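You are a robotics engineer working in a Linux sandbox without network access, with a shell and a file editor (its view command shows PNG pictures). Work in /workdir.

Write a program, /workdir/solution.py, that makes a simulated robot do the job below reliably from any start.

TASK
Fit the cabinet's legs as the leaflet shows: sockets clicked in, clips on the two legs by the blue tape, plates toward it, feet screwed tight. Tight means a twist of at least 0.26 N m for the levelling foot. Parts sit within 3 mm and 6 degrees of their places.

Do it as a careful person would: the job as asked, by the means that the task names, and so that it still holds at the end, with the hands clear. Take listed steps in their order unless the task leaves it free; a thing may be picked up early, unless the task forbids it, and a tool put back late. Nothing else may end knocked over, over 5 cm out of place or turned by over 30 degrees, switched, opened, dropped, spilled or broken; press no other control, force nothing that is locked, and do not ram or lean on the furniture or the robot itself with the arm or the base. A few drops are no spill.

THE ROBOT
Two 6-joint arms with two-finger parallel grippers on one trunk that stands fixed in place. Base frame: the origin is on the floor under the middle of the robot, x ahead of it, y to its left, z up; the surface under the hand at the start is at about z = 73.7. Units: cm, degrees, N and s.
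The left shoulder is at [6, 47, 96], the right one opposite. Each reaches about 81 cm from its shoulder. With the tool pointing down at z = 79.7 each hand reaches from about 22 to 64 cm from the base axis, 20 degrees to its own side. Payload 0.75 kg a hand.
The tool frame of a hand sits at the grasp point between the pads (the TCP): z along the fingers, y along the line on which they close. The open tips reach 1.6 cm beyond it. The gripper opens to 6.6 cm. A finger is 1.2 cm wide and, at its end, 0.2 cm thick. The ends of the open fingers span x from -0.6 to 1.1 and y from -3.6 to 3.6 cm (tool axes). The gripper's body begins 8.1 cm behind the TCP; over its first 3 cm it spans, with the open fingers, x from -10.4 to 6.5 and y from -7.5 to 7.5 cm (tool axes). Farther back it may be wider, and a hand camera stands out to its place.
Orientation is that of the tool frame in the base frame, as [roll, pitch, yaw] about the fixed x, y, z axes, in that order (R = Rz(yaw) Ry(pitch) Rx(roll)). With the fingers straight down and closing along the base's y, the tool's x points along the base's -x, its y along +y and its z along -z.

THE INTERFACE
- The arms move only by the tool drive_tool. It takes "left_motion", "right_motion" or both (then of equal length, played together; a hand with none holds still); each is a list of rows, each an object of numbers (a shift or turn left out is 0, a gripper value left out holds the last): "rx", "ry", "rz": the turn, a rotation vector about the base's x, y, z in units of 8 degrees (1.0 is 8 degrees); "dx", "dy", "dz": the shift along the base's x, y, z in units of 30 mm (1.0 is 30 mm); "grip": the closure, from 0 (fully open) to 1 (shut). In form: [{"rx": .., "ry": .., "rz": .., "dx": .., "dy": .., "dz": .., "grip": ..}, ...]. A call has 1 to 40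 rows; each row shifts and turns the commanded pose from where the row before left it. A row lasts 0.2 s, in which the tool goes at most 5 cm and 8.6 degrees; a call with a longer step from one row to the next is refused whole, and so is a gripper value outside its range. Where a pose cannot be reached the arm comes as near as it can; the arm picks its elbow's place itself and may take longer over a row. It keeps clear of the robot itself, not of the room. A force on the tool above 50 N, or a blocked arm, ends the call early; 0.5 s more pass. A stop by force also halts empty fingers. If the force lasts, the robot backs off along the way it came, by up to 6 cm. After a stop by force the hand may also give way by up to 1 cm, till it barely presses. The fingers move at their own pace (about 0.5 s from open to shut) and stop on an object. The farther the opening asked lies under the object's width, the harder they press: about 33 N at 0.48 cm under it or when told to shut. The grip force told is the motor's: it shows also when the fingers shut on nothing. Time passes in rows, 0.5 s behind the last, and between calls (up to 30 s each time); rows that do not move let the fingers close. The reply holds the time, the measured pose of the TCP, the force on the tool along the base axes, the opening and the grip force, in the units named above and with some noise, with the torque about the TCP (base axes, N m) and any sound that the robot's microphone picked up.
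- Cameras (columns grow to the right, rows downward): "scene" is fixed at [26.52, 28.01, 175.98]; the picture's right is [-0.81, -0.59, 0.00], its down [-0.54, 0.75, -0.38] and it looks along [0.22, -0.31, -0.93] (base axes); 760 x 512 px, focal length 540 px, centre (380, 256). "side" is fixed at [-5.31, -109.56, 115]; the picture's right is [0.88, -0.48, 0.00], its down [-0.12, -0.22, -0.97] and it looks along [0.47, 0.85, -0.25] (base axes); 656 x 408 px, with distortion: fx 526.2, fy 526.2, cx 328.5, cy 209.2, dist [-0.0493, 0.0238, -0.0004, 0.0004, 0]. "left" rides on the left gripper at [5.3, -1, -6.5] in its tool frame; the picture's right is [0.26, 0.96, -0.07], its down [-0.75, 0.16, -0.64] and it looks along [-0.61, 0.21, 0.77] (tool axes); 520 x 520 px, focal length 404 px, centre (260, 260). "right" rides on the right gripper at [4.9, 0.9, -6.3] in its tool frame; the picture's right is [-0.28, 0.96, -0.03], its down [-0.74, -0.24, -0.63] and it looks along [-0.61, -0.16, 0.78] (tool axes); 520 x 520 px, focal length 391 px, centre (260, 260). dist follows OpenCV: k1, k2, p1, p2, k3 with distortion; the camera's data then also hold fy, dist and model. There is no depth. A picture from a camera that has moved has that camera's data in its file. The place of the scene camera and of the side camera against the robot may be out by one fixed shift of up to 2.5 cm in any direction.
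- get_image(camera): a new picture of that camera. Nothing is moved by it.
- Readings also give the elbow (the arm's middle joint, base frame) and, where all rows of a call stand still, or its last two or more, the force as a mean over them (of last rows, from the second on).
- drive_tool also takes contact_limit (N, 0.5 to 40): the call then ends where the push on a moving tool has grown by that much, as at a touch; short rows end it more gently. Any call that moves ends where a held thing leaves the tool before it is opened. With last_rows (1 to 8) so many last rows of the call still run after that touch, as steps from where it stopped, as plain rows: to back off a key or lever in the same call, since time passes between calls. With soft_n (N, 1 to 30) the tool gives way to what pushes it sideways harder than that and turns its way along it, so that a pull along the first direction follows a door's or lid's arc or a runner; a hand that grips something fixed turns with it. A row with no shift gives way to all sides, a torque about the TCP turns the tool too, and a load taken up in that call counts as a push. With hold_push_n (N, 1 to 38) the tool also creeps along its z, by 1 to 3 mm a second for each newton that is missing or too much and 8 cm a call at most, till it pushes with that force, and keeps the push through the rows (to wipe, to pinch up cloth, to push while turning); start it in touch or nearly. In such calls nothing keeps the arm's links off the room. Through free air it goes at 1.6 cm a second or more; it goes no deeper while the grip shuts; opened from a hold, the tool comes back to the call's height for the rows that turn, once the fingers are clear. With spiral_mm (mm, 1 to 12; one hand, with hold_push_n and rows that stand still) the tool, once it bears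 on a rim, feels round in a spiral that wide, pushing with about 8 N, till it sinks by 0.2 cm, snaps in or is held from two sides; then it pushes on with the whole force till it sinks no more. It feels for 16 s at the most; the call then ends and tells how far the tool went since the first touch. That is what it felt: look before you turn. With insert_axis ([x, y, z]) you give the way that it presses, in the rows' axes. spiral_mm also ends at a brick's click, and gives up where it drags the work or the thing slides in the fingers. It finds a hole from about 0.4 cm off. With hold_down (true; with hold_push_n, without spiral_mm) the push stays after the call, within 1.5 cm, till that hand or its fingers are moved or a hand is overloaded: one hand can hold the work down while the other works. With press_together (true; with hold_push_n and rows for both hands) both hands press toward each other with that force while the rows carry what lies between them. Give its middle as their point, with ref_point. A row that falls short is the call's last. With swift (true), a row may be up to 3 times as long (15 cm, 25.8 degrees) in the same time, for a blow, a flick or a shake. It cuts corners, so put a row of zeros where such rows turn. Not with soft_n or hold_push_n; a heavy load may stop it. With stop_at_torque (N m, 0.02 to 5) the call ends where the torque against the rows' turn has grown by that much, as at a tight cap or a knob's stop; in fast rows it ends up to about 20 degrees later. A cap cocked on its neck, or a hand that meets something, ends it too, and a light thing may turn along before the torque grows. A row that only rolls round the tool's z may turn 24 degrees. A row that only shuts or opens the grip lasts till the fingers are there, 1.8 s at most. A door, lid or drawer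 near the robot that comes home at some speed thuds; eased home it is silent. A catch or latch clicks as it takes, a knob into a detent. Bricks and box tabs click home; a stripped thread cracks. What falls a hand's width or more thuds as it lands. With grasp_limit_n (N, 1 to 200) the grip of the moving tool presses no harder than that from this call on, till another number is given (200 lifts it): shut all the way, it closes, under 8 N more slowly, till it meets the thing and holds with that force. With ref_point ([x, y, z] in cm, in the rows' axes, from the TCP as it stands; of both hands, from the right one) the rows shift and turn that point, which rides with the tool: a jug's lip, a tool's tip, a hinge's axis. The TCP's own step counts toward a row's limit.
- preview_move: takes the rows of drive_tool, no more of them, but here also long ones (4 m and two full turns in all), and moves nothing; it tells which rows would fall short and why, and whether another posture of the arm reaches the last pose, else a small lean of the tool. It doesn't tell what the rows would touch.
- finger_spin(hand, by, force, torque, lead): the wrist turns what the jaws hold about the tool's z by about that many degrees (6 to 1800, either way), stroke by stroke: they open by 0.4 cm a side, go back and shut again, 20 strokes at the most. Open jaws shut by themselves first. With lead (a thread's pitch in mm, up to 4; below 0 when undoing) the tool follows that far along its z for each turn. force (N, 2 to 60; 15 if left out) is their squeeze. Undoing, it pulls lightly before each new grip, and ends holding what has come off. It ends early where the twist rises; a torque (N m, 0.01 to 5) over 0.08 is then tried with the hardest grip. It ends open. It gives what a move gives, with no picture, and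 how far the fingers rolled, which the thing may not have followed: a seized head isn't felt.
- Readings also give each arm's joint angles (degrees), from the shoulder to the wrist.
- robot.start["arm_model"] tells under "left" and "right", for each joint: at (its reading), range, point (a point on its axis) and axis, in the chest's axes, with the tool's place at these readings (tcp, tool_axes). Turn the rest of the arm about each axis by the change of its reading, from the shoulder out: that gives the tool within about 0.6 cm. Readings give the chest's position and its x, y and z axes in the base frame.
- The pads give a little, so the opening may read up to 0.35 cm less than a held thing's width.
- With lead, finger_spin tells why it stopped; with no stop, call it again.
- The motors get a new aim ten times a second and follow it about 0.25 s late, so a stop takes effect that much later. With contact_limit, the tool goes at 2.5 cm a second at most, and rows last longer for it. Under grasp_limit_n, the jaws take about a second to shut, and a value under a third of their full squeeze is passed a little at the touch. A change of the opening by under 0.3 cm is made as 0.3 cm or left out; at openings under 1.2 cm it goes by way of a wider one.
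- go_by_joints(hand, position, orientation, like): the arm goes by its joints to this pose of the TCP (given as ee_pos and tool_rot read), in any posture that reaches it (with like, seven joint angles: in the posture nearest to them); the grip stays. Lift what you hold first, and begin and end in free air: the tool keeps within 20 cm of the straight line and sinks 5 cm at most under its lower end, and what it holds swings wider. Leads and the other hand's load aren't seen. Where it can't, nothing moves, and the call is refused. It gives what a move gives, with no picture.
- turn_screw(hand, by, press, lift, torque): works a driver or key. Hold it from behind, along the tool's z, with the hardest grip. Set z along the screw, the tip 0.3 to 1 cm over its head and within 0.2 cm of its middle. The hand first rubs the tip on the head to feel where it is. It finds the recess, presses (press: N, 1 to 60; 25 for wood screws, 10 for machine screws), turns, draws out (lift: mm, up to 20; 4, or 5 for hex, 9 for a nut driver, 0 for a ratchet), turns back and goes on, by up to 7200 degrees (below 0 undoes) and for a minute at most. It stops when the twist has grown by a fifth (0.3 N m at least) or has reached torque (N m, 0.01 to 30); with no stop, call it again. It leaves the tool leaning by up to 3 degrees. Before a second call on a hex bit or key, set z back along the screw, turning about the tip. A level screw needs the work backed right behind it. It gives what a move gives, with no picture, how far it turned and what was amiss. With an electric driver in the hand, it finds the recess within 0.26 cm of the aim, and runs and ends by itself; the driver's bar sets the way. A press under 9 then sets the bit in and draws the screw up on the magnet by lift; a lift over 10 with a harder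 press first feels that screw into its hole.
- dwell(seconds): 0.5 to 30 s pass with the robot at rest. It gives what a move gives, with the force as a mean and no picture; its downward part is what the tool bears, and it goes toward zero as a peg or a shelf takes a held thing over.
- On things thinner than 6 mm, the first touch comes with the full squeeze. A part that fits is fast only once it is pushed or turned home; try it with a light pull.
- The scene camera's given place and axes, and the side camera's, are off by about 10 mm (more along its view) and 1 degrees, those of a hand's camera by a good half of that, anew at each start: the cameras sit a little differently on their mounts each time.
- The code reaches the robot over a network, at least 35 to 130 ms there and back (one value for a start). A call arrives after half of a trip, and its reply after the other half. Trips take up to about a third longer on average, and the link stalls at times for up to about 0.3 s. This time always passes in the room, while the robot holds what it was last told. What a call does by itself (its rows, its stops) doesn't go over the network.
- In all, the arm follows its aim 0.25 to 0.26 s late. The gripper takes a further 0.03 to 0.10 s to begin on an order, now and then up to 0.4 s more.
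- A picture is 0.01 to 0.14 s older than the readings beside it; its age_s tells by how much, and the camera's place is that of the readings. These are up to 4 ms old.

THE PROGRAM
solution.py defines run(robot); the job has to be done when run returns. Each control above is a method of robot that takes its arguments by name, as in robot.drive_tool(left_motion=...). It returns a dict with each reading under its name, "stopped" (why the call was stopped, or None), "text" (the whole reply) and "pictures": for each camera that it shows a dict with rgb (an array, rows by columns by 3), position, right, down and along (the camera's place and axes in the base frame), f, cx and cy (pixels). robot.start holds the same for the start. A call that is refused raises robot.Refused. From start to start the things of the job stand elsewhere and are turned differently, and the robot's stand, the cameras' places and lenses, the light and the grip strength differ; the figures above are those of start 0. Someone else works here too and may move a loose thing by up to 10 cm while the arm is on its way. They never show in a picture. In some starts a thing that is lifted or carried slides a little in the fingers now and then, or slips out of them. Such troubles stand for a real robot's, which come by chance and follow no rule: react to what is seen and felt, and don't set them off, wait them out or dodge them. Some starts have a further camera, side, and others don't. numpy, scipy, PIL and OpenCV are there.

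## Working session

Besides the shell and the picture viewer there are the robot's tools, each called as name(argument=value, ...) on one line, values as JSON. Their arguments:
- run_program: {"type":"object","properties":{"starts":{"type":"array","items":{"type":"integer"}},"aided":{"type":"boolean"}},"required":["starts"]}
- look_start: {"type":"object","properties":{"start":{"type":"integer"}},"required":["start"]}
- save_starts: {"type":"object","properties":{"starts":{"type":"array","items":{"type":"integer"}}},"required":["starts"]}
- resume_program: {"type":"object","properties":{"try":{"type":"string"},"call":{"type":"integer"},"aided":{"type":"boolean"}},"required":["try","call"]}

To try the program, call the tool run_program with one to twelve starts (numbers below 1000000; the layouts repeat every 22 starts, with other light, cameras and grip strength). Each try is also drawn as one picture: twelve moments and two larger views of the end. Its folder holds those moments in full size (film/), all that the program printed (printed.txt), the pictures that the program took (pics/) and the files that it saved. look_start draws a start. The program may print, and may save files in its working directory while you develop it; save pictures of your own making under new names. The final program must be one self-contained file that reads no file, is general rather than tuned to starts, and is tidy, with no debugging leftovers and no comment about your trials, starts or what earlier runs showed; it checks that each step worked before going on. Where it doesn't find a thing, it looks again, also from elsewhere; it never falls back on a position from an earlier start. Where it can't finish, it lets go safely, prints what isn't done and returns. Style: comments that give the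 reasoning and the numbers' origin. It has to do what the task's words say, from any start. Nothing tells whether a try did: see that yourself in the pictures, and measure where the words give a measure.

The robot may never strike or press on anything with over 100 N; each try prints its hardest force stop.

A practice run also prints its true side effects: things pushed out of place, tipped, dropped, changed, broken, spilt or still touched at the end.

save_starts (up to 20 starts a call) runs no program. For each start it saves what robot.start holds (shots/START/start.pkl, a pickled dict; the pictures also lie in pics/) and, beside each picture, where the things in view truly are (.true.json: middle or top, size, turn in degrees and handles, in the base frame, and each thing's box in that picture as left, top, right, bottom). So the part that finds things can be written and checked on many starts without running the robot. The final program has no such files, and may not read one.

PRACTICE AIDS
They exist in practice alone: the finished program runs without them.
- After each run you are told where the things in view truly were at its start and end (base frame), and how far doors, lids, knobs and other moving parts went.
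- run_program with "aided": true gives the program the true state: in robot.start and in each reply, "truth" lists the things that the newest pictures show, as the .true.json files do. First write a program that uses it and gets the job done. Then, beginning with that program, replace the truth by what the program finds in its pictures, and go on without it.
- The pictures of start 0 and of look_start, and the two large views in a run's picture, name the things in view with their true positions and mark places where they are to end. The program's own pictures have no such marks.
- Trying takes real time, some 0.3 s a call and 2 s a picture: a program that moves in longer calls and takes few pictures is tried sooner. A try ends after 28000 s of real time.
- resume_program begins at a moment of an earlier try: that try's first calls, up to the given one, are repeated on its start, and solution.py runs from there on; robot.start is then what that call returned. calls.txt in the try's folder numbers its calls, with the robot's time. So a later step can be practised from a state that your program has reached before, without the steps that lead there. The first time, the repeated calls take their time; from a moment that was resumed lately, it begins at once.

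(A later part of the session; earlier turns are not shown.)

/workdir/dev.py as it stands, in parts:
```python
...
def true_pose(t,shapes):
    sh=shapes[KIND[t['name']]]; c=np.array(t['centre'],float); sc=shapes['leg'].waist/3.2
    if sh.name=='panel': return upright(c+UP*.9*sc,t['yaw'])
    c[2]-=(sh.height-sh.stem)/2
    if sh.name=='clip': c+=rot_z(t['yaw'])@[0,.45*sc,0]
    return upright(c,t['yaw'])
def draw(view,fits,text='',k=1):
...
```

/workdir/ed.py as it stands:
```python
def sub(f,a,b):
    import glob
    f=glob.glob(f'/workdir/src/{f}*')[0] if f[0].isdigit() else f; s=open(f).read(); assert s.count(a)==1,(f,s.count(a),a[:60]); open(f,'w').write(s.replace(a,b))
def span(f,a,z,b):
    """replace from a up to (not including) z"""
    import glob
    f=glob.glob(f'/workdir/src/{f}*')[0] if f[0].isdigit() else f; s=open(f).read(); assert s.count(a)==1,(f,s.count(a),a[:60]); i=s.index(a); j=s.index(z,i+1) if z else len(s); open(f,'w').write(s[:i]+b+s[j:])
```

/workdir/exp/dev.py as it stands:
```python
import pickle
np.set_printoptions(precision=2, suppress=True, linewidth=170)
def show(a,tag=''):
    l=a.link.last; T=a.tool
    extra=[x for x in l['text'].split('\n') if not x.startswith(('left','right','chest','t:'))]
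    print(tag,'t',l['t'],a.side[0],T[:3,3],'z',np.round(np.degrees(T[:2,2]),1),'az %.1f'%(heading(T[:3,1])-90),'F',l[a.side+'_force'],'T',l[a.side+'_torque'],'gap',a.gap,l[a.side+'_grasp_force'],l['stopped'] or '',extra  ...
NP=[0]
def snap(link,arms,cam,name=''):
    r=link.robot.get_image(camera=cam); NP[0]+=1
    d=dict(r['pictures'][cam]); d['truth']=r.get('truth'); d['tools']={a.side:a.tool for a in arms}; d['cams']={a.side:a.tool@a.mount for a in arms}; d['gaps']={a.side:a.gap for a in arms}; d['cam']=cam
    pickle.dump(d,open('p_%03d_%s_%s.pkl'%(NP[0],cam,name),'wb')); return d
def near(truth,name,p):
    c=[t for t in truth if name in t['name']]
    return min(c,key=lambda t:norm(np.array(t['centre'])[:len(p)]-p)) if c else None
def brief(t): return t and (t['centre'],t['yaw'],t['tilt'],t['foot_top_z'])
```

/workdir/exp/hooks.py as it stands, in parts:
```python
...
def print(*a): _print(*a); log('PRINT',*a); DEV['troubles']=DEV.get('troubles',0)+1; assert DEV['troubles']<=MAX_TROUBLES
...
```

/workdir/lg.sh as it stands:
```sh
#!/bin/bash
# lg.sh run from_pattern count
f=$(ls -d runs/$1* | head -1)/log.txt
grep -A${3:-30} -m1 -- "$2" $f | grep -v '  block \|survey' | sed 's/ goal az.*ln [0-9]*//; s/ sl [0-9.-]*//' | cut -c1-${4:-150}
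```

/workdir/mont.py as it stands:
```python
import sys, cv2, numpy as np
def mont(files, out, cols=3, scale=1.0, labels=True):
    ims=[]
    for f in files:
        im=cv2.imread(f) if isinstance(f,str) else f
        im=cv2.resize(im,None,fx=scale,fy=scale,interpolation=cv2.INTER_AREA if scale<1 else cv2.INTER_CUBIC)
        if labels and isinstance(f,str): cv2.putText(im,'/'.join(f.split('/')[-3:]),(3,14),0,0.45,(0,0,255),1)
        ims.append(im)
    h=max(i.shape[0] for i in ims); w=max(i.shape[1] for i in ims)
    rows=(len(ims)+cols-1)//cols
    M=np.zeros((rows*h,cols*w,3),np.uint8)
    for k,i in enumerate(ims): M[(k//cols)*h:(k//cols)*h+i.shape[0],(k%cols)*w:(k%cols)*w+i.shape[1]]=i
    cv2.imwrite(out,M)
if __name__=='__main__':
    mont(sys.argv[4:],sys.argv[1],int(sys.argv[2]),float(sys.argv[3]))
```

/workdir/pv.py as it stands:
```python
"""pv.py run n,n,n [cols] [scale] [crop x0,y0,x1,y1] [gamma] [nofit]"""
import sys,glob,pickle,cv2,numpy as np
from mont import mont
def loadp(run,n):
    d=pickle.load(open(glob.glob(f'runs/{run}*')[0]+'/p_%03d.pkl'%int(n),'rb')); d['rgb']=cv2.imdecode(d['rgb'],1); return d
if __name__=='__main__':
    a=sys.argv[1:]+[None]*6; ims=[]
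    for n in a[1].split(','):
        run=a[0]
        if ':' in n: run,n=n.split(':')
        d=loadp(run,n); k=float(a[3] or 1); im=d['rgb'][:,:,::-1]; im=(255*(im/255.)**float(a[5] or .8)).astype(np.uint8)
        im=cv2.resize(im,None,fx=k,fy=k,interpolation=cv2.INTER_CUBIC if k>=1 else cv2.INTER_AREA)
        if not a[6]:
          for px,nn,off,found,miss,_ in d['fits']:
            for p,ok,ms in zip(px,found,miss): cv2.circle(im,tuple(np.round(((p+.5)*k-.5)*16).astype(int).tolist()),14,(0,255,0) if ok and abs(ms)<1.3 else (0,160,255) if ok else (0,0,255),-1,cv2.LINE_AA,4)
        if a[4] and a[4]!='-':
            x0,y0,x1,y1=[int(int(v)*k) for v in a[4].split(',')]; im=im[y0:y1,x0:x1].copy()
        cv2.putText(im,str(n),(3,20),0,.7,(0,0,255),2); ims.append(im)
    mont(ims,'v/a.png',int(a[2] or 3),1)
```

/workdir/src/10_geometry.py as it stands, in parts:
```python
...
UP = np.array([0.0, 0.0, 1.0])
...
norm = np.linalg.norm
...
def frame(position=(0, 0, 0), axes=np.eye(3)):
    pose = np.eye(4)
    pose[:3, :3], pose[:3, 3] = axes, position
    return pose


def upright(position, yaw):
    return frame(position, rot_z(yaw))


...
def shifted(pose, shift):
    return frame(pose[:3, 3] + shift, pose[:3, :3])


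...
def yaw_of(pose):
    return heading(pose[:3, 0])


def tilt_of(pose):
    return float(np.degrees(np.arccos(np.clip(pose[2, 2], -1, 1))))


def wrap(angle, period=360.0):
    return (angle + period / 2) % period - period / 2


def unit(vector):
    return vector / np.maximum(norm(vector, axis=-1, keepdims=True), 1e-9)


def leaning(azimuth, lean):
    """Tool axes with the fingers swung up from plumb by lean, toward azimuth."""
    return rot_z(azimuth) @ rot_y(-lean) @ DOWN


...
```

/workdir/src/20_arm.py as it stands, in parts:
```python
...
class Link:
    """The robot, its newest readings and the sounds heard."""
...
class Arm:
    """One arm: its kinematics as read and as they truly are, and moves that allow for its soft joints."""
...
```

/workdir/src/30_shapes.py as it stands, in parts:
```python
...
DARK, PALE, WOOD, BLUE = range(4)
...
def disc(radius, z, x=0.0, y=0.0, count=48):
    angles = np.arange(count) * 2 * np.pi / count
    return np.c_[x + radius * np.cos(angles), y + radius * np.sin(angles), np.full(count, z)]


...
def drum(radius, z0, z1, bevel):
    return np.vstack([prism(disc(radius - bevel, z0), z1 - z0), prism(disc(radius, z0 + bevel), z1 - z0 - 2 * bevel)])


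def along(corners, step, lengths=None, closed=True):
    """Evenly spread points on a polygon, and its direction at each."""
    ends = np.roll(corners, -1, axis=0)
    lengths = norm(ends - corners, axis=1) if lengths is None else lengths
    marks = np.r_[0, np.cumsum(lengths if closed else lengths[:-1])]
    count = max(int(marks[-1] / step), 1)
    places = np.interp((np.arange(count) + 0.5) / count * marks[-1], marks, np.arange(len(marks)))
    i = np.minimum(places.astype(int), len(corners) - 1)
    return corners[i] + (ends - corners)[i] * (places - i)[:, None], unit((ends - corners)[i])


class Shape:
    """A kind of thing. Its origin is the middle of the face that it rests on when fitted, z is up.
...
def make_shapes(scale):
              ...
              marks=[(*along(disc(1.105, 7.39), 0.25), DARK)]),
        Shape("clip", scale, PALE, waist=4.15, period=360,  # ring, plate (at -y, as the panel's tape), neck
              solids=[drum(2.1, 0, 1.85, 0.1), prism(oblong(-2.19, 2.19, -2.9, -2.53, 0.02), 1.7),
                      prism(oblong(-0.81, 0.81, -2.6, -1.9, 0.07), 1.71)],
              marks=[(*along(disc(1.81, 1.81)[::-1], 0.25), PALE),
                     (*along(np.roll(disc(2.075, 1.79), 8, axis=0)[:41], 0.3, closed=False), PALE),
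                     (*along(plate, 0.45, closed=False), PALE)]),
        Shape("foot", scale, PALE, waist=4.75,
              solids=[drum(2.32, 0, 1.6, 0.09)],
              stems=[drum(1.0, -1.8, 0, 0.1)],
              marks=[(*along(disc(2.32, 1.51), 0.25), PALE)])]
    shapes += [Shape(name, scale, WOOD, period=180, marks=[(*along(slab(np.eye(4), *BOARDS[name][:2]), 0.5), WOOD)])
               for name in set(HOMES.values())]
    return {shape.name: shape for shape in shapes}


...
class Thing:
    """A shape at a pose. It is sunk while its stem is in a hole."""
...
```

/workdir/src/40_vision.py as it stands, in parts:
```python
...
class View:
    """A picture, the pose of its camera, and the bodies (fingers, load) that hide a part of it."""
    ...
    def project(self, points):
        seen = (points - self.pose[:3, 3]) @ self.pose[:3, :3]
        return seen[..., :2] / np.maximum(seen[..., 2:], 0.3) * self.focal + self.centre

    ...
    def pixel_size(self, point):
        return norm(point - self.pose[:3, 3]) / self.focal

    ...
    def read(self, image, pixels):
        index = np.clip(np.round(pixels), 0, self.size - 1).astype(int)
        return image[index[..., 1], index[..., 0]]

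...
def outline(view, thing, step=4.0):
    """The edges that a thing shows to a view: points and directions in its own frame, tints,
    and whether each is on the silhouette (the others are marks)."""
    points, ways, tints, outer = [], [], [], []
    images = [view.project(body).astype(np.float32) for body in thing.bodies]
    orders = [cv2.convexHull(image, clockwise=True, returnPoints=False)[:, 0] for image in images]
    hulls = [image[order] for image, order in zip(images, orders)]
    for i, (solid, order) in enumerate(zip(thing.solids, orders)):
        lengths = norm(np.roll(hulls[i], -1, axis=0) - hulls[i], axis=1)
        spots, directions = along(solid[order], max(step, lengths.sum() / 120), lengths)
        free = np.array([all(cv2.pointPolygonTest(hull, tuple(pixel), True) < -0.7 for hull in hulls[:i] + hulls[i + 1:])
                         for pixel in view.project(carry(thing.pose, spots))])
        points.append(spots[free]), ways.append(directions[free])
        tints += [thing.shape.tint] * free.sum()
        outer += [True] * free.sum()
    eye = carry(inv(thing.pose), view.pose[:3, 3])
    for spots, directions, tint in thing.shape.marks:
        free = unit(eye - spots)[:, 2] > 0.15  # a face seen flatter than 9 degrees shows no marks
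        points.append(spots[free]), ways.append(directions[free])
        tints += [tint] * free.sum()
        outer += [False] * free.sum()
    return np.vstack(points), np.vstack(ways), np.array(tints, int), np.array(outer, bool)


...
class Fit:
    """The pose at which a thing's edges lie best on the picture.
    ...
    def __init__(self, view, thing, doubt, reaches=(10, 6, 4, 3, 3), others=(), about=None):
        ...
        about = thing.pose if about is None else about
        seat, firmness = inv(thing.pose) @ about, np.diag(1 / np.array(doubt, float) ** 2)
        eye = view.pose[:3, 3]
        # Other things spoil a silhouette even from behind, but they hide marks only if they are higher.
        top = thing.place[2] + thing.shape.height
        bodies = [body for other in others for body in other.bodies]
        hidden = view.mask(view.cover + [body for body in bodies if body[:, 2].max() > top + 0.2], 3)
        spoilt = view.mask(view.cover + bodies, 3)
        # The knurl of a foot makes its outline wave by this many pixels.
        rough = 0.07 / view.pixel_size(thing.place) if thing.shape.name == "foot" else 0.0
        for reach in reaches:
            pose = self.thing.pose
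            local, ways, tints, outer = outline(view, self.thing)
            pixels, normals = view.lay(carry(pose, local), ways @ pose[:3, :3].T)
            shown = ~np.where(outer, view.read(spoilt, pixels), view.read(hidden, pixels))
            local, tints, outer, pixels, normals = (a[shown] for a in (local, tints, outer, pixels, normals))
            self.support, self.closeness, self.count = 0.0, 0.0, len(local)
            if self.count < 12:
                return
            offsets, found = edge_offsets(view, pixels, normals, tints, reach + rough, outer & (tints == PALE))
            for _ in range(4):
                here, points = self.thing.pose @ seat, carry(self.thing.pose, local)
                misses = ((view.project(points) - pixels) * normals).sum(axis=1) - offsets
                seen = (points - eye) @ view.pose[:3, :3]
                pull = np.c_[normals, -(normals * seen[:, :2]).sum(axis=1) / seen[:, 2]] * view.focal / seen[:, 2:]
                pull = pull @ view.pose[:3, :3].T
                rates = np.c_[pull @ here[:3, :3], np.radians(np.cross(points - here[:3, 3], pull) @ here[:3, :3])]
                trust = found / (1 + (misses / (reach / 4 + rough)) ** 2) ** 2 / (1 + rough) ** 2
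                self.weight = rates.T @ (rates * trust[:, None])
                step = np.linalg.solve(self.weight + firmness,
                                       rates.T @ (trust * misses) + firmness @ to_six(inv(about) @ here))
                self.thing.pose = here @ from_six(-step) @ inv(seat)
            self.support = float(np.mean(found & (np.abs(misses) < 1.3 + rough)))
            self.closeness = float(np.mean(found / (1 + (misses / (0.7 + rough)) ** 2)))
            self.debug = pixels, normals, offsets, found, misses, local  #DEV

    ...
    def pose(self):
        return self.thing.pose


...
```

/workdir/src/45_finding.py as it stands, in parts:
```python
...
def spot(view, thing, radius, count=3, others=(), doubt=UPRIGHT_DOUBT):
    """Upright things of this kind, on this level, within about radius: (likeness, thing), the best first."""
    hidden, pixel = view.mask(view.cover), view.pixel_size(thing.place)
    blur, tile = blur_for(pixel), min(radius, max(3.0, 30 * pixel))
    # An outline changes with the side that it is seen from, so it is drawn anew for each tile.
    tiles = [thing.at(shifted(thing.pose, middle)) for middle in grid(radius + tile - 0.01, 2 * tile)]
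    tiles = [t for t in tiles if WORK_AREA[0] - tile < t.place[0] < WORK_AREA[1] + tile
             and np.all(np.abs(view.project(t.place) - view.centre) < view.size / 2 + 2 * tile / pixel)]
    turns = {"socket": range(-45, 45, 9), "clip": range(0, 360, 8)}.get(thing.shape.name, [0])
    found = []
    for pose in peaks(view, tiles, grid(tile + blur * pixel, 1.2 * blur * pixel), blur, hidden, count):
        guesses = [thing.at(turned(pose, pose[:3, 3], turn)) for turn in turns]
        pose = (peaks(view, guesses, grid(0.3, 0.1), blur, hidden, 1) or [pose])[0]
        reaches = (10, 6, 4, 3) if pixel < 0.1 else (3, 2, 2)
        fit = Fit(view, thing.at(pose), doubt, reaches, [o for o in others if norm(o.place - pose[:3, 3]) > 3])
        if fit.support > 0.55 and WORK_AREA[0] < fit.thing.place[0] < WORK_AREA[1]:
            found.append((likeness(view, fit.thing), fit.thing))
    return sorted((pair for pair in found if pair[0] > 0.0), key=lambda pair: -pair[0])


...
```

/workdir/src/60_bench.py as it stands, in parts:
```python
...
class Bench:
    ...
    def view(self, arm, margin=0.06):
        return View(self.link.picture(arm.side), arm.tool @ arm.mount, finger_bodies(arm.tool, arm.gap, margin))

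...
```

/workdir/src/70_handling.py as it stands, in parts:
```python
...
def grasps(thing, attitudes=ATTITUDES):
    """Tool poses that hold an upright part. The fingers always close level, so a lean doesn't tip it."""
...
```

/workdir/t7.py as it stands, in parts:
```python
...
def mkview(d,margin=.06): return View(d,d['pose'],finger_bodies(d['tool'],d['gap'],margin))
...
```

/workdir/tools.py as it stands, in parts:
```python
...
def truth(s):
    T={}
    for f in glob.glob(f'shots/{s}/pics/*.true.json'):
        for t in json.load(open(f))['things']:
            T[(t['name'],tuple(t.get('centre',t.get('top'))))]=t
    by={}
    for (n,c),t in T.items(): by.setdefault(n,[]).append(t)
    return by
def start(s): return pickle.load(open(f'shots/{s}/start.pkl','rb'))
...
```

run_program(starts=[8,15,20], aided=true)

```text
start 8: the program ran to its end; ended at 591 s after 397 calls; force stops 0; side effects: lg leg0 is still touched; lg floor hangs over the edge; picture: runs/016_start8/film.png
truly, at the start (base frame, cm): cabinet floor panel middle [60.3, 5.5, 75.3], turned -86.0 degrees; cabinet leg middle [45.5, -28.9, 79.4], turned 0.0 degrees; kick board clip middle [48.0, 41.1, 75.3], turned -71.0 degrees; cabinet leg middle [53.6, -28.9, 79.4], turned 90.0 degrees; kick board clip middle [42.1, 33.4, 75.3], turned -108.0 degrees; cabinet leg middle [61.7, -28.9, 79.4], turned 90.0 degrees; cabinet leg middle [69.8, -28.9, 79.4], turned 90.0 degrees; leg socket middle [55.8, 43.0, 76.9], turned -86.0 degrees; levelling foot middle [45.5, -36.9, 76.5], turned 132.0 degrees; leg socket middle [56.4, 34.3, 76.9], turned -86.0 degrees; levelling foot middle [53.6, -36.9, 76.5], turned -129.0 degrees; leg socket middle [64.5, 43.7, 76.9], turned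 -86.0 degrees; levelling foot middle [61.7, -36.9, 76.5], turned 121.0 degrees; leg socket middle [65.2, 34.9, 76.9], turned -86.0 degrees; levelling foot middle [69.8, -36.9, 76.5], turned 124.0 degrees; leg block middle [57.7, -33.0, 75.5], turned -90.0 degrees
truly, at the end (base frame, cm): cabinet floor panel middle [47.2, 0.2, 75.3], turned -89.0 degrees; cabinet leg middle [56.3, -12.7, 84.7], turned 42.0 degrees; kick board clip middle [48.0, 41.1, 75.3], turned -71.0 degrees; cabinet leg middle [53.6, -28.9, 79.4], turned 90.0 degrees; kick board clip middle [42.1, 33.4, 75.3], turned -108.0 degrees; cabinet leg middle [61.7, -28.9, 79.4], turned 90.0 degrees; cabinet leg middle [69.8, -28.9, 79.4], turned 90.0 degrees; leg socket middle [55.8, 13.6, 76.9], turned -89.0 degrees; levelling foot middle [45.5, -37.0, 76.5], turned 132.0 degrees; leg socket middle [38.2, 13.3, 76.9], turned -89.0 degrees; levelling foot middle [53.6, -37.0, 76.5], turned -128.0 degrees; leg socket middle [56.2, -12.9, 76.9], turned -89.0 degrees; levelling foot middle [61.7, -36.9, 76.5], turned 121.0 degrees; leg socket middle [38.6, -13.1, 76.9], turned -89.0 degrees; levelling foot middle [69.8, -36.9, 76.5], turned 124.0 degrees; leg block middle [57.6, -33.0, 75.5], turned -90.0 degrees
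back right socket: the fingers don't get round the socket
back right leg: the leg doesn't sit right
back right leg: the leg doesn't sit right
back right leg: the leg doesn't go in

start 15: the program ran to its end; ended at 971 s after 681 calls; force stops 0; side effects: lg floor hangs over the edge; picture: runs/016_start15/film.png
truly, at the start (base frame, cm): cabinet floor panel middle [51.3, 7.5, 74.5], turned -108.0 degrees; cabinet leg middle [44.0, -26.2, 78.4], turned 94.0 degrees; kick board clip middle [51.4, 42.7, 74.5], turned -43.0 degrees; cabinet leg middle [51.8, -25.6, 78.4], turned 94.0 degrees; kick board clip middle [39.5, 32.2, 74.5], turned -118.0 degrees; cabinet leg middle [59.7, -25.0, 78.4], turned -90.0 degrees; cabinet leg middle [67.5, -24.4, 78.4], turned 91.0 degrees; leg socket middle [61.9, 40.2, 76.1], turned -88.0 degrees; levelling foot middle [44.6, -34.0, 75.6], turned -154.0 degrees; leg socket middle [62.2, 31.7, 76.1], turned -88.0 degrees; levelling foot middle [52.4, -33.4, 75.6], turned -59.0 degrees; leg socket middle [70.5, 40.6, 76.1], turned -88.0 degrees; levelling foot middle [60.3, -32.8, 75.6], turned -85.0 degrees; leg socket middle [70.8, 32.0, 76.1], turned -88.0 degrees; levelling foot middle [68.1, -32.2, 75.6], turned 47.0 degrees; leg block middle [56.1, -29.3, 74.7], turned -86.0 degrees
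truly, at the end (base frame, cm): cabinet floor panel middle [40.5, 1.6, 74.5], turned -94.0 degrees; cabinet leg middle [47.8, -11.6, 80.7], turned 86.0 degrees; kick board clip middle [30.7, -10.7, 78.8], turned -93.0 degrees; cabinet leg middle [31.1, -10.6, 80.6], turned 86.0 degrees; kick board clip middle [32.3, 15.1, 78.8], turned -94.0 degrees; cabinet leg middle [32.8, 15.1, 80.7], turned -4.0 degrees; cabinet leg middle [49.8, 13.9, 80.6], turned 176.0 degrees; leg socket middle [32.8, 15.0, 76.1], turned -94.0 degrees; levelling foot middle [47.5, -11.5, 85.1], turned 32.0 degrees; leg socket middle [49.8, 13.9, 76.1], turned -94.0 degrees; levelling foot middle [52.4, -33.4, 75.6], turned -59.0 degrees; leg socket middle [48.0, -11.6, 76.2], turned -94.0 degrees; levelling foot middle [60.3, -32.8, 75.6], turned -85.0 degrees; leg socket middle [31.1, -10.6, 76.1], turned -94.0 degrees; levelling foot middle [68.1, -32.2, 75.6], turned 47.0 degrees; leg block middle [56.0, -29.3, 74.7], turned -86.0 degrees
back right foot: the foot isn't tight
back right foot: the foot isn't tight
back right foot: the foot isn't tight
back right foot: the foot isn't tight

start 20: the program ran to its end; ended at 796 s after 545 calls; force stops 0; side effects: none; picture: runs/016_start20/film.png
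truly, at the start (base frame, cm): cabinet floor panel middle [55.8, 5.8, 74.5], turned -126.0 degrees; cabinet leg middle [45.6, -30.3, 78.4], turned 73.0 degrees; kick board clip middle [44.5, 36.5, 74.5], turned -95.0 degrees; cabinet leg middle [53.3, -32.2, 78.4], turned -18.0 degrees; kick board clip middle [45.7, 29.4, 74.5], turned -110.0 degrees; cabinet leg middle [60.9, -34.1, 78.4], turned -103.0 degrees; cabinet leg middle [68.6, -36.0, 78.4], turned 76.0 degrees; leg socket middle [65.5, 42.4, 76.0], turned -130.0 degrees; levelling foot middle [43.7, -37.9, 75.6], turned -134.0 degrees; leg socket middle [60.0, 35.8, 76.0], turned -130.0 degrees; levelling foot middle [51.4, -39.8, 75.6], turned -83.0 degrees; leg socket middle [72.1, 36.9, 76.0], turned -130.0 degrees; levelling foot middle [59.0, -41.7, 75.6], turned -142.0 degrees; leg socket middle [66.5, 30.3, 76.0], turned -130.0 degrees; levelling foot middle [66.7, -43.6, 75.6], turned 109.0 degrees; leg block middle [56.1, -37.0, 74.6], turned -104.0 degrees
truly, at the end (base frame, cm): cabinet floor panel middle [41.0, -4.8, 74.5], turned -80.0 degrees; cabinet leg middle [30.3, 6.4, 80.6], turned 100.0 degrees; kick board clip middle [34.5, -19.1, 78.8], turned -80.0 degrees; cabinet leg middle [34.8, -19.1, 80.6], turned 10.0 degrees; kick board clip middle [29.9, 6.4, 78.7], turned -81.0 degrees; cabinet leg middle [51.6, -16.1, 80.6], turned -80.0 degrees; cabinet leg middle [47.3, 9.3, 80.6], turned 100.0 degrees; leg socket middle [47.3, 9.3, 76.0], turned -80.0 degrees; levelling foot middle [43.7, -37.9, 75.6], turned -134.0 degrees; leg socket middle [30.4, 6.4, 76.0], turned -80.0 degrees; levelling foot middle [51.5, -25.4, 75.3], turned -136.0 degrees; leg socket middle [34.8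, -19.0, 76.1], turned -80.0 degrees; levelling foot middle [59.0, -41.7, 75.6], turned -142.0 degrees; leg socket middle [51.7, -16.1, 76.0], turned 100.0 degrees; levelling foot middle [66.7, -43.6, 75.6], turned 110.0 degrees; leg block middle [56.1, -37.0, 74.6], turned -104.0 degrees
back right leg: the leg isn't where it was
back right foot: the fingers missed the foot
back right foot: the fingers missed the foot
back right foot: the fingers missed the foot
```

```bash
cd /workdir; ./lg.sh 016_start8 "back right socket 0" 60 135 | grep -v 'panel sup\|press' | cut -c6- | head -36; echo; ./lg.sh 016_start15 "back right foot 0" 44 135 | cut -c6-; echo; ./lg.sh 016_start20 "back right foot 0" 8 135 | cut -c6-; grep PRINT runs/016_start20/log.txt
```

```text
#36 c196 == back right socket 0
#37 c198   look [-0.15 0.06 0.08] socket[64.82 43.51 76.17] y94 t0.4 (err[0.31 -0.19 0.00] y-0 T0)
#37 c198   grasp l[64.14 43.86 83.85] az 0 ln 8 Fz 1 Tz 0.01 gap 6.54 off[-0.54 0.36 5.13]
#37 c206 PRINT back right socket: the fingers don't get round the socket
#37 c206 == back right socket 1
#39 c214   look [-0.10 0.05 0.07] socket[64.79 43.52 76.16] y94 t0.4 (err[0.28 -0.18 -0.00] y0 T0)
#39 c214   grasp l[64.04 44.03 83.51] az 0 ln 8 Fz 1 Tz -0.14 gap 6.54 off[-0.62 0.52 4.80]
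#40 c228   load sup 0.99/134 [0.03 -0.01 -0.03 0.27 0.00 0.14] socket[42.33 7.57 80.24] y76 t0.3 (err[0.14 -0.13 -0.03] y-0 T1)
#40 c228   fused [-0.07 -0.05 0.05 -0.14 0.04 -0.08] panel[47.39 0.05 76.16] y-89 t0.1 (err[0.18 -0.15 -0.03] y-0 T0)
#40 c231   down l[40.54 2.39 79.97] az -18 ln 8 Fz 7 Tz -0.01 gap 3.93 off[0.11 -0.01 0.09]
#41 c237   look [0.06 -0.15 0.02] socket[40.71 2.18 77.30] y76 t0.5 (err[0.20 -0.22 -0.07] y-0 T0)
#41 c237   grasp r[38.94 0.78 84.65] az 30 ln 12 Fz 1 Tz -0.07 gap 6.60 off[-1.60 -1.31 4.78]
#42 c249   load sup 1.00/135 [-0.03 0.03 0.02 0.05 0.05 0.19] socket[54.17 -10.87 80.20] y91 t0.4 (err[0.17 -0.28 -0.07] y-0 T1)
#42 c249   fused [0.00 0.00 0.00 0.00 0.00 0.00] panel[47.33 -0.02 76.17] y-89 t0.0 (err[0.13 -0.22 -0.01] y-0 T0)
#42 c259   touch r[56.29 -13.23 79.61] az 45 ln 12 Fz 6 Tz 0.04 gap 3.99 off[0.12 0.09 -0.15]
#42 c260   circle 0.00 r[56.19 -13.38 79.03] az 45 ln 12 Fz 15 Tz 0.02 gap 3.99 off[0.02 -0.06 -0.72]
#43 c267   fused [0.09 -0.03 0.07 -0.12 -0.07 -0.03] panel[47.36 -0.11 76.17] y-89 t0.1 (err[0.16 -0.31 -0.01] y-0 T0)
#43 c267   seat sup 1.00/116 [-0.01 0.03 -0.02 0.58 0.21 0.02] socket[56.36 -13.21 76.15] y-89 t0.5 (err[0.16 -0.32 -0.01] y-0 T0)
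#43 c267 == back right leg 0
#44 c269   look [0.02 0.02 0.02] leg[45.61 -29.21 76.52] y96 t0.3 (err[0.12 -0.29 -0.09] y6 T0)
#44 c269   grasp r[43.02 -31.05 88.41] az 30 ln 12 Fz -1 Tz -0.06 gap 6.57 off[-2.54 -1.83 5.94]
#45 c278   load sup 0.94/97 [-0.14 0.03 -0.19 0.13 -0.68 -20.79] leg[50.23 -7.16 86.36] y70 t0.9 (err[0.20 -0.29 -0.04] y-12 T1)
#45 c278   fused [-0.00 0.00 0.00 0.00 0.00 0.00] panel[44.44 0.75 76.07] y-95 t0.0 (err[-2.76 0.55 -0.11] y-6 T0)
#45 c282   touch r[52.09 -13.27 86.59] az 41 ln 12 Fz 0 Tz 0.01 gap 3.03 off[-0.03 -0.06 -0.09]
#45 c283   circle 0.00 r[51.48 -13.65 85.03] az 41 ln 9 Fz 2 Tz 0.00 gap 3.03 off[-0.63 -0.44 -1.65]
#46 c289   fused [0.05 0.05 -0.08 0.05 0.17 0.14] panel[47.43 -0.06 76.04] y-89 t0.2 (err[0.23 -0.26 -0.14] y-0 T0)
#46 c289   seat sup 0.00/92 [0.00 0.00 0.00 -0.00 -0.00 -0.00] leg[56.43 -13.17 78.67] y-89 t0.2 (err[5.62 0.52 0.76] y-7 T0)
#46 c289 PRINT back right leg: the leg doesn't sit right
#46 c289 == back right leg 1
#48 c297   look [-0.01 0.06 -0.03] leg[51.01 -13.93 77.84] y7 t0.0 (err[0.21 -0.22 -0.07] y-1 T0)
#48 c297   grasp r[48.26 -15.70 89.67] az 30 ln 12 Fz -1 Tz -0.08 gap 6.60 off[-2.69 -1.74 5.88]
#49 c305   load sup 0.95/113 [-0.10 0.03 0.07 -0.35 0.24 -0.02] leg[50.37 -6.92 86.47] y1 t0.8 (err[0.09 -0.28 -0.04] y-0 T1)
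#49 c305   fused [0.00 0.00 0.00 0.00 0.00 0.00] panel[44.32 0.77 76.02] y-96 t0.0 (err[-2.88 0.57 -0.16] y-7 T0)
#49 c308   touch r[51.46 -13.50 86.41] az 17 ln 11 Fz -1 Tz 0.00 gap 3.00 off[-0.12 -0.11 0.07]
#49 c309   circle 0.00 r[51.04 -13.80 84.94] az 17 ln 10 Fz 3 Tz -0.03 gap 3.00 off[-0.55 -0.41 -1.40]
#50 c315   fused [0.00 0.00 0.00 0.00 0.00 0.00] panel[47.42 -0.01 76.12] y-89 t0.0 (err[0.22 -0.21 -0.07] y-0 T0)

#65 c471 == back right foot 0
#66 c473   look [-0.09 0.17 0.31] foot[44.55 -34.03 75.90] y95 t0.2 (err[-0.05 -0.03 0.21] y0 T0)
#66 c473   grasp r[45.28 -34.46 82.20] az 20 ln 0 Fz 3 Tz -0.06 gap 6.60 off[0.73 -0.43 4.26]
#67 c482   load sup 0.84/124 [-0.01 0.01 0.03 -0.33 0.72 -0.26] foot[51.74 -15.75 89.49] y116 t0.8 (err[-0.06 -0.05 -0.01] y-0 T0)
#67 c482   panel sup 0.95/22 [0.11 -0.14 -0.00 -0.00 0.00 0.04]
#67 c482   fused [-0.16 0.17 0.06 0.04 -0.09 -0.74] panel[40.69 1.76 75.26] y-94 t0.1 (err[0.19 0.16 -0.09] y-0 T0)
#67 c482   leg top sup 0.93/85 [0.01 -0.06 -0.03]
#67 c492   touch r[48.24 -11.76 88.78] az 40 ln 1 Fz -1 Tz -0.03 gap 4.35 off[0.01 0.03 0.05]
#67 c493   circle 0.00 r[48.17 -11.86 88.10] az 40 ln 0 Fz 6 Tz 0.03 gap 4.35 off[-0.06 -0.07 -0.62]
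#67 c494   stroke 159.91 [48.18 -11.83 1.03] r[48.18 -11.82 87.98] az -120 ln 0 Fz 2 Tz 0.16 gap 4.35 False
#67 c500   stroke 311.32 [48.22 -11.68 0.76] r[48.23 -11.74 87.40] az -116 ln 1 Fz 3 Tz 0.15 gap 4.35 False
#67 c508   stroke 315.48 [48.18 -11.73 0.53] r[48.17 -11.73 87.24] az -120 ln 0 Fz 1 Tz 0.15 gap 4.35 False
#67 c514   stroke 315.52 [48.24 -11.75 0.28] r[48.25 -11.73 86.91] az -119 ln 0 Fz 4 Tz 0.14 gap 4.35 False
#67 c521   !! ['stopped in row 13 (right hand): the held thing left the tool; the commanded pose is now the measured one']
#67 c521   stroke 238.69 [47.43 -10.74 0.37] r[47.43 -10.66 87.13] az -43 ln 1 Fz -0 Tz -0.01 gap 0.00 True
#67 c522   twist r[47.41 -10.65 87.13] az -43 ln 1 Fz 0 Tz 0.00 gap 0.00
#67 c524   twist r[47.41 -10.65 87.13] az -43 ln 0 Fz 2 Tz 0.12 gap 0.00
#67 c526   twist r[47.34 -10.71 87.17] az -44 ln 0 Fz 0 Tz 0.10 gap 0.00
#67 c528   twist r[47.40 -10.62 87.15] az -45 ln 1 Fz 2 Tz 0.13 gap 0.00
#67 c530   twist r[47.38 -10.60 87.15] az -46 ln 0 Fz 1 Tz 0.07 gap 0.00
#67 c532   twist r[47.38 -10.62 87.15] az -47 ln 0 Fz -0 Tz 0.10 gap 0.00
#67 c534   twist r[47.30 -10.65 87.15] az -48 ln 0 Fz -1 Tz 0.11 gap 0.00
#67 c536   twist r[47.47 -10.54 87.12] az -49 ln 1 Fz 2 Tz 0.11 gap 0.00
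#67 c538   twist r[47.31 -10.68 87.11] az -50 ln 0 Fz 0 Tz 0.07 gap 0.00
#67 c540   twist r[47.43 -10.58 87.14] az -51 ln 0 Fz 1 Tz 0.12 gap 0.00
#67 c542   twist r[47.41 -10.60 87.14] az -52 ln 0 Fz 2 Tz 0.12 gap 0.00
#67 c544   twist r[47.38 -10.60 87.13] az -53 ln 0 Fz 1 Tz 0.17 gap 0.00
#68 c550   panel sup 1.00/54 [0.10 -0.19 -0.01 0.01 -0.03 0.81]
#68 c550   fused [0.03 0.06 -0.13 -0.03 0.06 0.03] panel[40.56 1.64 75.07] y-94 t0.0 (err[0.05 0.04 -0.29] y0 T0)
#68 c550   seat sup 0.98/143 [0.06 0.13 0.26 -0.46 0.69 -0.82] foot[48.42 -11.80 85.04] y-94 t0.9 (err[0.02 -0.10 -0.06] y-0 T1)
#68 c550 PRINT back right foot: the foot isn't tight
#68 c550 == back right foot 1
#70 c558   panel sup 1.00/46 [-0.13 -0.07 -0.00 -0.00 0.01 0.04]
#70 c558   fused [0.02 0.04 -0.10 -0.02 0.05 0.03] panel[40.54 1.69 75.10] y-94 t0.1 (err[0.04 0.10 -0.25] y0 T0)
#70 c563   !! ['stopped in row 13 (right hand): the held thing left the tool; the commanded pose is now the measured one']
#70 c563   stroke 90.06 [49.08 -12.58 0.69] r[49.02 -12.53 87.20] az 106 ln 1 Fz -0 Tz -0.09 gap 0.00 True
#70 c564   twist r[49.01 -12.54 87.20] az 106 ln 1 Fz -1 Tz -0.07 gap 0.00
#70 c566   twist r[48.92 -12.60 87.20] az 106 ln 0 Fz -0 Tz 0.12 gap 0.00
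#70 c568   twist r[49.04 -12.61 87.20] az 105 ln 1 Fz 1 Tz 0.11 gap 0.00
#70 c570   twist r[49.04 -12.60 87.20] az 104 ln 1 Fz 0 Tz 0.13 gap 0.00
#70 c572   twist r[49.25 -12.53 87.22] az 103 ln 1 Fz 2 Tz 0.11 gap 0.00
#70 c574   twist r[49.26 -12.53 87.21] az 102 ln 1 Fz 3 Tz 0.13 gap 0.00

#70 c484 == back right foot 0
#71 c486   look [0.01 -0.00 -0.05] foot[51.30 -39.49 75.81] y75 t0.0 (err[-0.00 0.31 0.11] y-0 T0)
#71 c486   grasp r[51.27 -39.02 82.78] az 10 ln 0 Fz 3 Tz 0.01 gap 6.59 off[-0.03 0.47 4.93]
#72 c495   load sup 0.83/132 [0.02 0.10 -0.46 -0.20 -20.79 0.24] foot[47.24 -8.79 89.31] y102 t20.8 (err[0.07 0.53 -0.18] y-0 T0)
#72 c495   panel sup 0.95/20 [0.19 -0.27 -0.01 -0.00 -0.01 0.07]
#72 c495   fused [0.03 0.05 -0.06 0.05 0.08 -0.08] panel[40.92 -4.61 75.30] y-80 t0.1 (err[-0.08 0.20 -0.06] y-0 T0)
#72 c495   leg top sup 0.95/91 [0.06 0.02 0.01]
#72 c498   touch r[51.71 -16.54 88.88] az -55 ln 21 Fz -1 Tz -0.06 gap 4.41 off[-0.12 -0.20 -0.25]
#72 c499   circle 0.00 r[51.69 -16.43 88.73] az -55 ln 21 Fz 10 Tz 0.03 gap 4.41 off[-0.14 -0.09 -0.40]
 338 #43 c236 PRINT back right leg: the leg isn't where it was
 734 #72 c514 PRINT back right foot: the fingers missed the foot
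 765 #74 c529 PRINT back right foot: the fingers missed the foot
 796 #76 c545 PRINT back right foot: the fingers missed the foot
```

```bash
cd /workdir && grep '#45 c278\|#37 c198' runs/016_start8/log.txt | cut -c1-140; ./lg.sh 016_start20 "#72 c499" 5 135; python3 pv.py 016_start8 45,016_start15:66,016_start15:67,016_start15:68,016_start20:71,016_start20:72,016_start20:42,016_start20:43 4 .75
```

```text
 300 #37 c198   look [-0.15 0.06 0.08] socket[64.82 43.51 76.17] y94 t0.4 (err[0.31 -0.19 0.00] y-0 T0)
 300 #37 c198   grasp l[64.14 43.86 83.85] az 0 ln 8 sl 3.2 Fz 1 Tz 0.01 gap 6.54 off[-0.54 0.36 5.13] goal az 0 ln 8
 407 #45 c278   load sup 0.94/97 [-0.14 0.03 -0.19 0.13 -0.68 -20.79] leg[50.23 -7.16 86.36] y70 t0.9 (err[0.20 -0.29 -0.04] y-12 T1)
 407 #45 c278   panel sup 0.90/30 [-0.89 -2.91 -0.03 -0.01 0.03 -5.58]
 407 #45 c278   fused [-0.00 0.00 0.00 0.00 0.00 0.00] panel[44.44 0.75 76.07] y-95 t0.0 (err[-2.76 0.55 -0.11] y-6 T0)
 699 #72 c499   circle 0.00 r[51.69 -16.43 88.73] az -55 ln 21 Fz 10 Tz 0.03 gap 4.41 off[-0.14 -0.09 -0.40]
 702 #72 c500   stroke 67.55 [51.26 -16.04 0.92] r[50.89 -16.47 88.40] az -123 ln 21 Fz -2 Tz 0.06 gap 4.41 False
 724 #72 c509   stroke 315.93 [51.53 -16.28 0.86] r[51.60 -16.12 87.73] az -126 ln 1 Fz -0 Tz 0.06 gap 4.49 False
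 734 #72 c514 PRINT back right foot: the fingers missed the foot
 734 #72 c514 == back right foot 1
```

View /workdir/v/a.png

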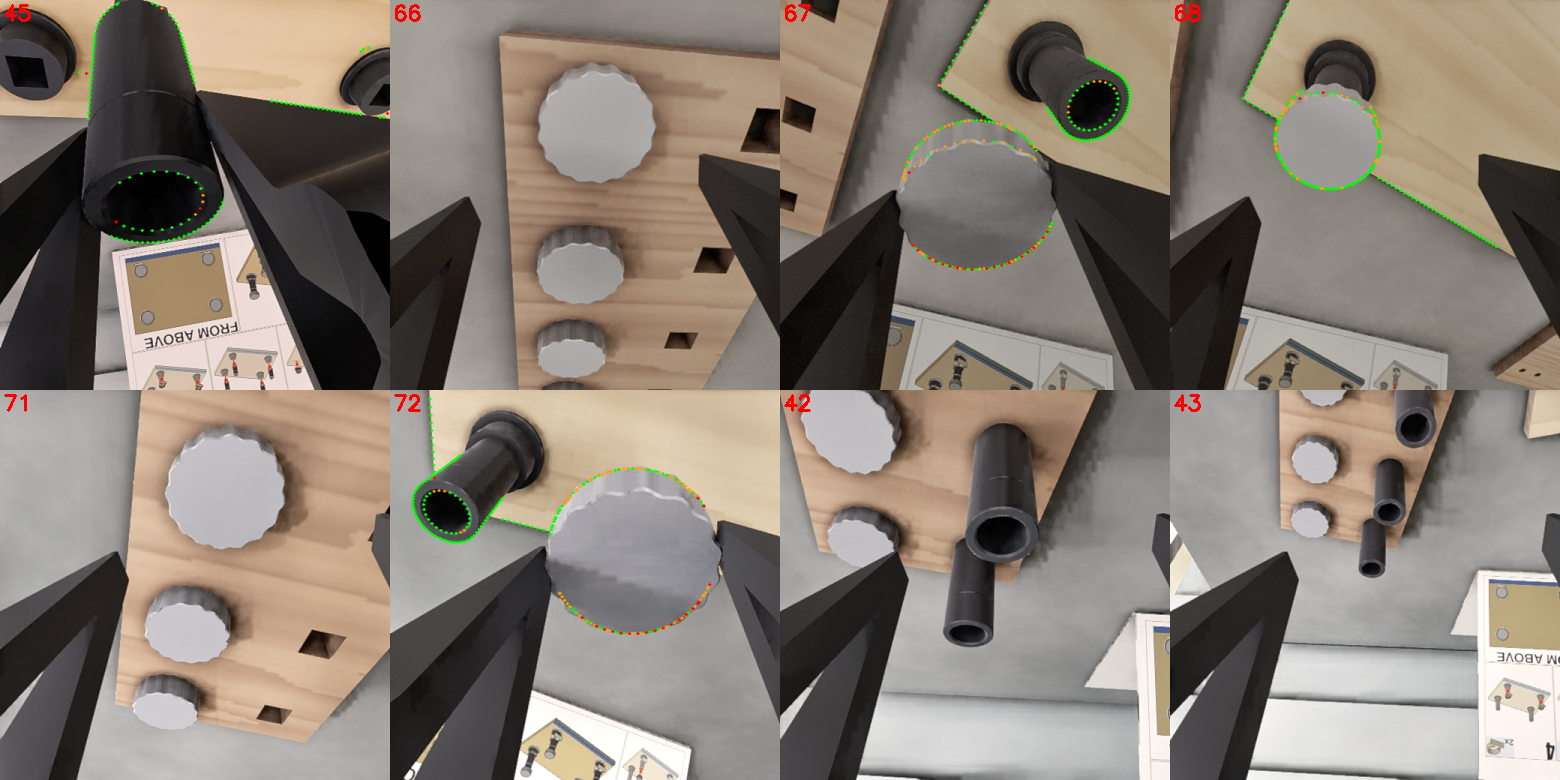

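```bash
cd /workdir
cat > t9.py <<'EOF'
from t7 import *
ims=[]
for run,n,c,r,k in (('016_start20',71,(300,130),95,4),('016_start20',72,(325,215),127,3)):
    d=loadp(run,n); im=d['rgb'][c[1]-r:c[1]+r,c[0]-r:c[0]+r,::-1]; ims.append(cv2.resize(im,None,fx=k,fy=k,interpolation=cv2.INTER_CUBIC))
mont(ims,'v/a.png',2,1)
class R: pass
rows=[]
for s in range(26):
    r=R(); r.start=start(s); l=Link(r)
    for side in ('left','right'):
        a=Arm(l,side); up=a.bracket[:3,:3]@a.upper_ray; p=r.start['pictures'][side]; v=View(p,a.bracket); leg=Thing(make_shapes(1.05)['leg'],np.eye(4),False); o=[]
        for lean in (4,12,20,28,36):
            g=grasps(leg,frame(axes=leaning(0,lean))); v.pose=g@a.bracket; e=v.pose[:3,3]
            o+=[v.project(disc(1.39,-1.9))[:,1].min(), np.degrees(np.arctan2(norm(e[:2])-1.68,e[2]))]
        rows.append([*a.bracket[:3,3],p['f'],np.degrees(np.arctan2(-up[0],up[2])),*o])
rows=np.array(rows); print(np.percentile(rows,[0,10,50,90,100],axis=0).round(0))
print([round(float(t['size'][0]/((truth(s)['cabinet floor panel'][0]['size'][0])/38)),2) for s in range(8) for t in truth(s)['levelling foot'][:1]])
EOF
python3 t9.py
```

```text
[[   5.   -2.   -7.  361.   -3.    6.   16.  -35.   20.  -80.   25. -128.   30. -183.   35.]
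 [   5.   -2.   -7.  367.   -0.   41.   17.    4.   21.  -36.   26.  -78.   31. -126.   36.]
 [   5.   -0.   -6.  405.    5.   71.   18.   37.   23.    1.   28.  -38.   32.  -80.   37.]
 [   5.    2.   -6.  443.    9.  114.   19.   84.   24.   53.   29.   19.   34.  -16.   39.]
 [   6.    2.   -6.  455.   12.  137.   21.  109.   25.   80.   31.   50.   36.   18.   41.]]
[4.84, 4.75, 4.76, 4.76, 4.85, 4.83, 4.84, 4.83]
```

View /workdir/v/a.png

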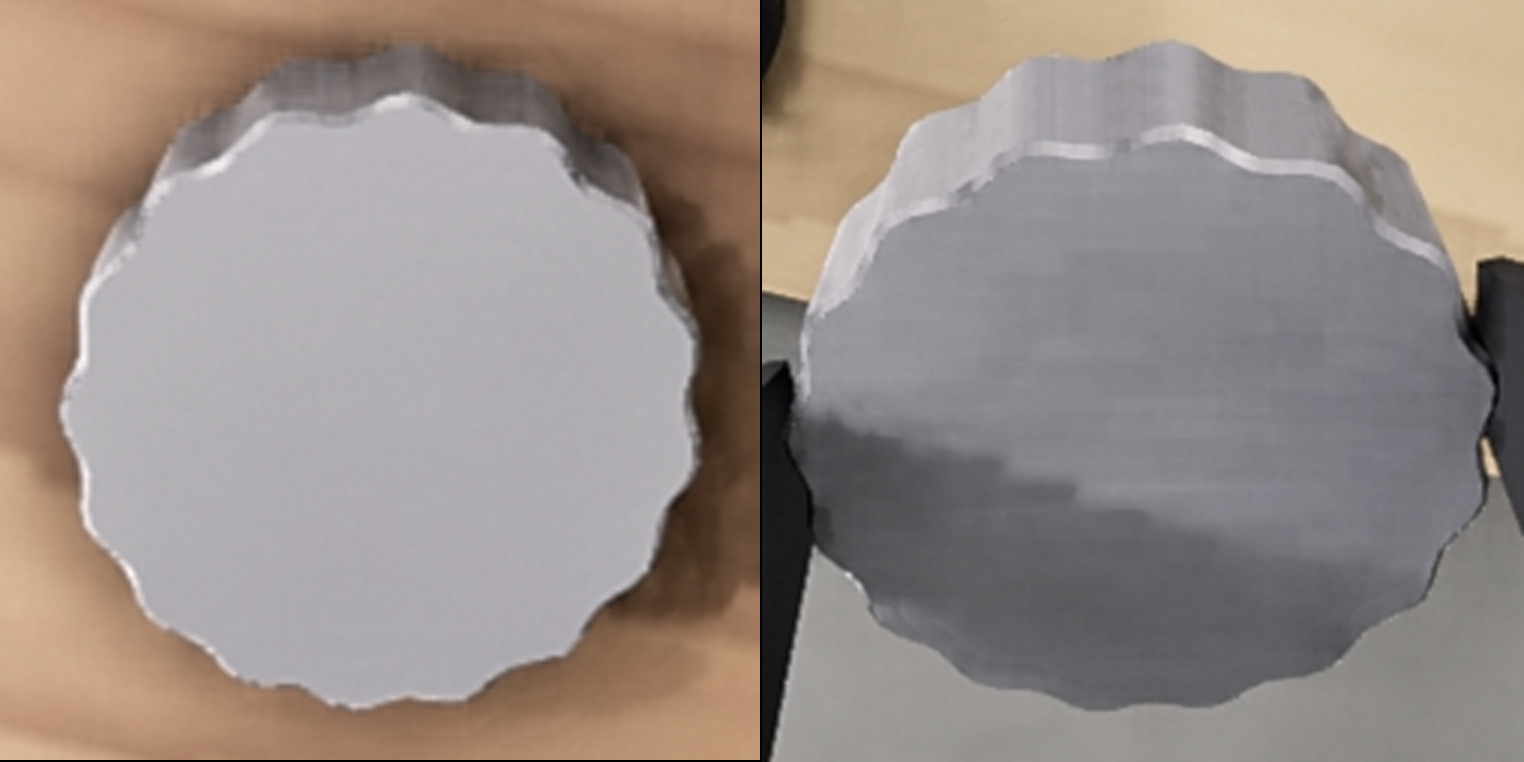

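```bash
cd /workdir && python3 - <<'EOF'
from ed import *
sub('30','''              solids=[drum(2.32, 0, 1.6, 0.09)],''','''              solids=[drum(2.33, 0, 1.6, 0.07)],''')
sub('30','''marks=[(*along(disc(2.32, 1.51), 0.25), PALE)]''','''marks=[(*along(disc(2.33, 1.53), 0.17), PALE)]''')
sub('30','''def along(corners''','''def fluted(points):
    """Points of the foot's head, moved in or out to lie on its 16 flutes."""
    wave = FL * np.cos(16 * np.arctan2(points[:, 1], points[:, 0])) * (points[:, 2] > -0.01)
    return points * (1 + wave[:, None] * [1, 1, 0])
FL=.025

def along(corners''')
sub('40','''    return np.vstack(points), np.vstack(ways), np.array(tints, int), np.array(outer, bool)
''','''    points, ways = np.vstack(points), np.vstack(ways)
    if thing.kind == "foot" and view.pixel_size(thing.place) < 0.07:  # from farther off it looks round
        points, ways = fluted(points), unit(fluted(points + 0.01 * ways) - fluted(points))
    return points, ways, np.array(tints, int), np.array(outer, bool)
''')
span('40','        # The knurl of a foot makes','        for reach in reaches','')
s=open('src/40_vision.py').read().replace('reach + rough','reach').replace('(reach / 4 + rough)','(reach / 4)').replace(' / (1 + rough) ** 2','').replace('1.3 + rough','1.3').replace('(0.7 + rough)','0.7'); assert 'rough' not in s; open('src/40_vision.py','w').write(s)
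sub('45','''"clip": range(0, 360, 8)}.get(thing.shape.name, [0])''','''"clip": range(0, 360, 8), "foot": range(0, 22, 3)}.get(thing.kind, [0])''')
EOF
cat > t10.py <<'EOF'
from t7 import *
import dev
def footshape(p,sc):
    r,h,b,zm,fl=p; dev.FL=fl/10
    return Shape("foot",sc,PALE,waist=4.75,solids=[drum(r,0,h,b)],stems=[drum(1,-1.8,0,.1)],marks=[(*along(disc(r,zm),.17),PALE)])
P=np.array([2.33,1.6,.07,1.53,.25]); D=[]; ims=[]
for run,n in (('016_start15',66),('016_start15',67),('016_start15',68),('016_start15',70),('016_start20',71),('016_start20',72)):
    d=loadp(run,n); sc=d['scale']; v=mkview(d); S=make_shapes(sc)
    t=min([t for t in d['truth'] if 'foot' in t['name']],key=lambda t:norm(t['centre']-d['tool'][:3,3])); pose=true_pose(t,S)
    fs=[Fit(v,Thing(footshape(P,sc),pose@upright((0,0,0),a)),(1,1,1,2,2,5),(12,8,5,3,3)) for a in range(0,22,3)]
    f=max(fs,key=lambda f:f.closeness); print(run,n,np.array([f.closeness for f in fs]),'sup %.2f'%f.support,f.thing.place-pose[:3,3],'%.1f %.1f'%(tilt_of(f.pose),wrap(yaw_of(f.pose)-t['yaw'],22.5)))
    ray=f.thing.place-v.pose[:3,3]; D.append((v,sc,shifted(f.pose,ray*(pose[2,3]-.08-f.pose[2,3])/ray[2])))
def sco(P): return np.mean([Fit(v,Thing(footshape(P,sc),pose),(1,1,.005,1,1,5),(5,3,3)).closeness for v,sc,pose in D])
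b=sco(P); print(b)
for st in (.04,.02,.02,.01):
    for i in range(5):
        for s in (1,-1):
            Q=P.copy(); Q[i]+=s*st; c=sco(Q)
            if c>b: b,P=c,Q; break
    print(b,P.round(3).tolist())
for v,sc,pose in D:
    f=Fit(v,Thing(footshape(P,sc),pose),(1,1,1,3,3,5),(5,3,3)); print('%.2f'%f.support,f.thing.place-pose[:3,3],'%.1f'%tilt_of(f.pose)); c=v.project(f.thing.place+UP).astype(int); ims.append(draw(v,[f],'',1)[max(c[1]-140,0):c[1]+130,c[0]-130:c[0]+130])
mont(ims,'v/a.png',6,1)
EOF
python3 t10.py
```

```text
016_start15 66 [0.31 0.84 0.85 0.84 0.85 0.84 0.84 0.84] sup 0.96 [-0.03 -0.03  0.14] 0.3 11.2
016_start15 67 [0.2  0.64 0.64 0.63 0.63 0.63 0.63 0.39] sup 0.72 [-0.03 -0.03 -0.07] 0.5 -11.2
016_start15 68 [0.62 0.71 0.7  0.7  0.7  0.7  0.7  0.31] sup 0.93 [ 0.03 -0.1  -0.11] 1.2 10.3
016_start15 70 [0.29 0.69 0.69 0.68 0.69 0.69 0.69 0.44] sup 0.91 [ 0.02 -0.06 -0.08] 1.2 10.8
016_start20 71 [0.32 0.48 0.8  0.8  0.8  0.8  0.6  0.32] sup 0.98 [ 0.04  0.3  -0.  ] 0.6 11.1
016_start20 72 [0.13 0.12 0.11 0.11 0.14 0.13 0.12 0.15] sup 0.17 [-0.    0.23 -0.06] 1.4 2.2
0.5642599655348984
0.5662270721242083 [2.33, 1.6, 0.07, 1.53, 0.21]
0.5753578262437079 [2.33, 1.6, 0.07, 1.55, 0.23]
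0.5753578262437079 [2.33, 1.6, 0.07, 1.55, 0.23]
0.5753578262437079 [2.33, 1.6, 0.07, 1.55, 0.23]
0.96 [-0.08 -0.03  0.21] 0.4
0.71 [0. 0. 0.] 0.4
0.93 [ 0.02  0.01 -0.05] 1.1
0.93 [ 0.    0.   -0.01] 1.1
0.97 [-0.03  0.    0.07] 0.7
0.21 [ 0.01  0.02 -0.01] 1.4
```

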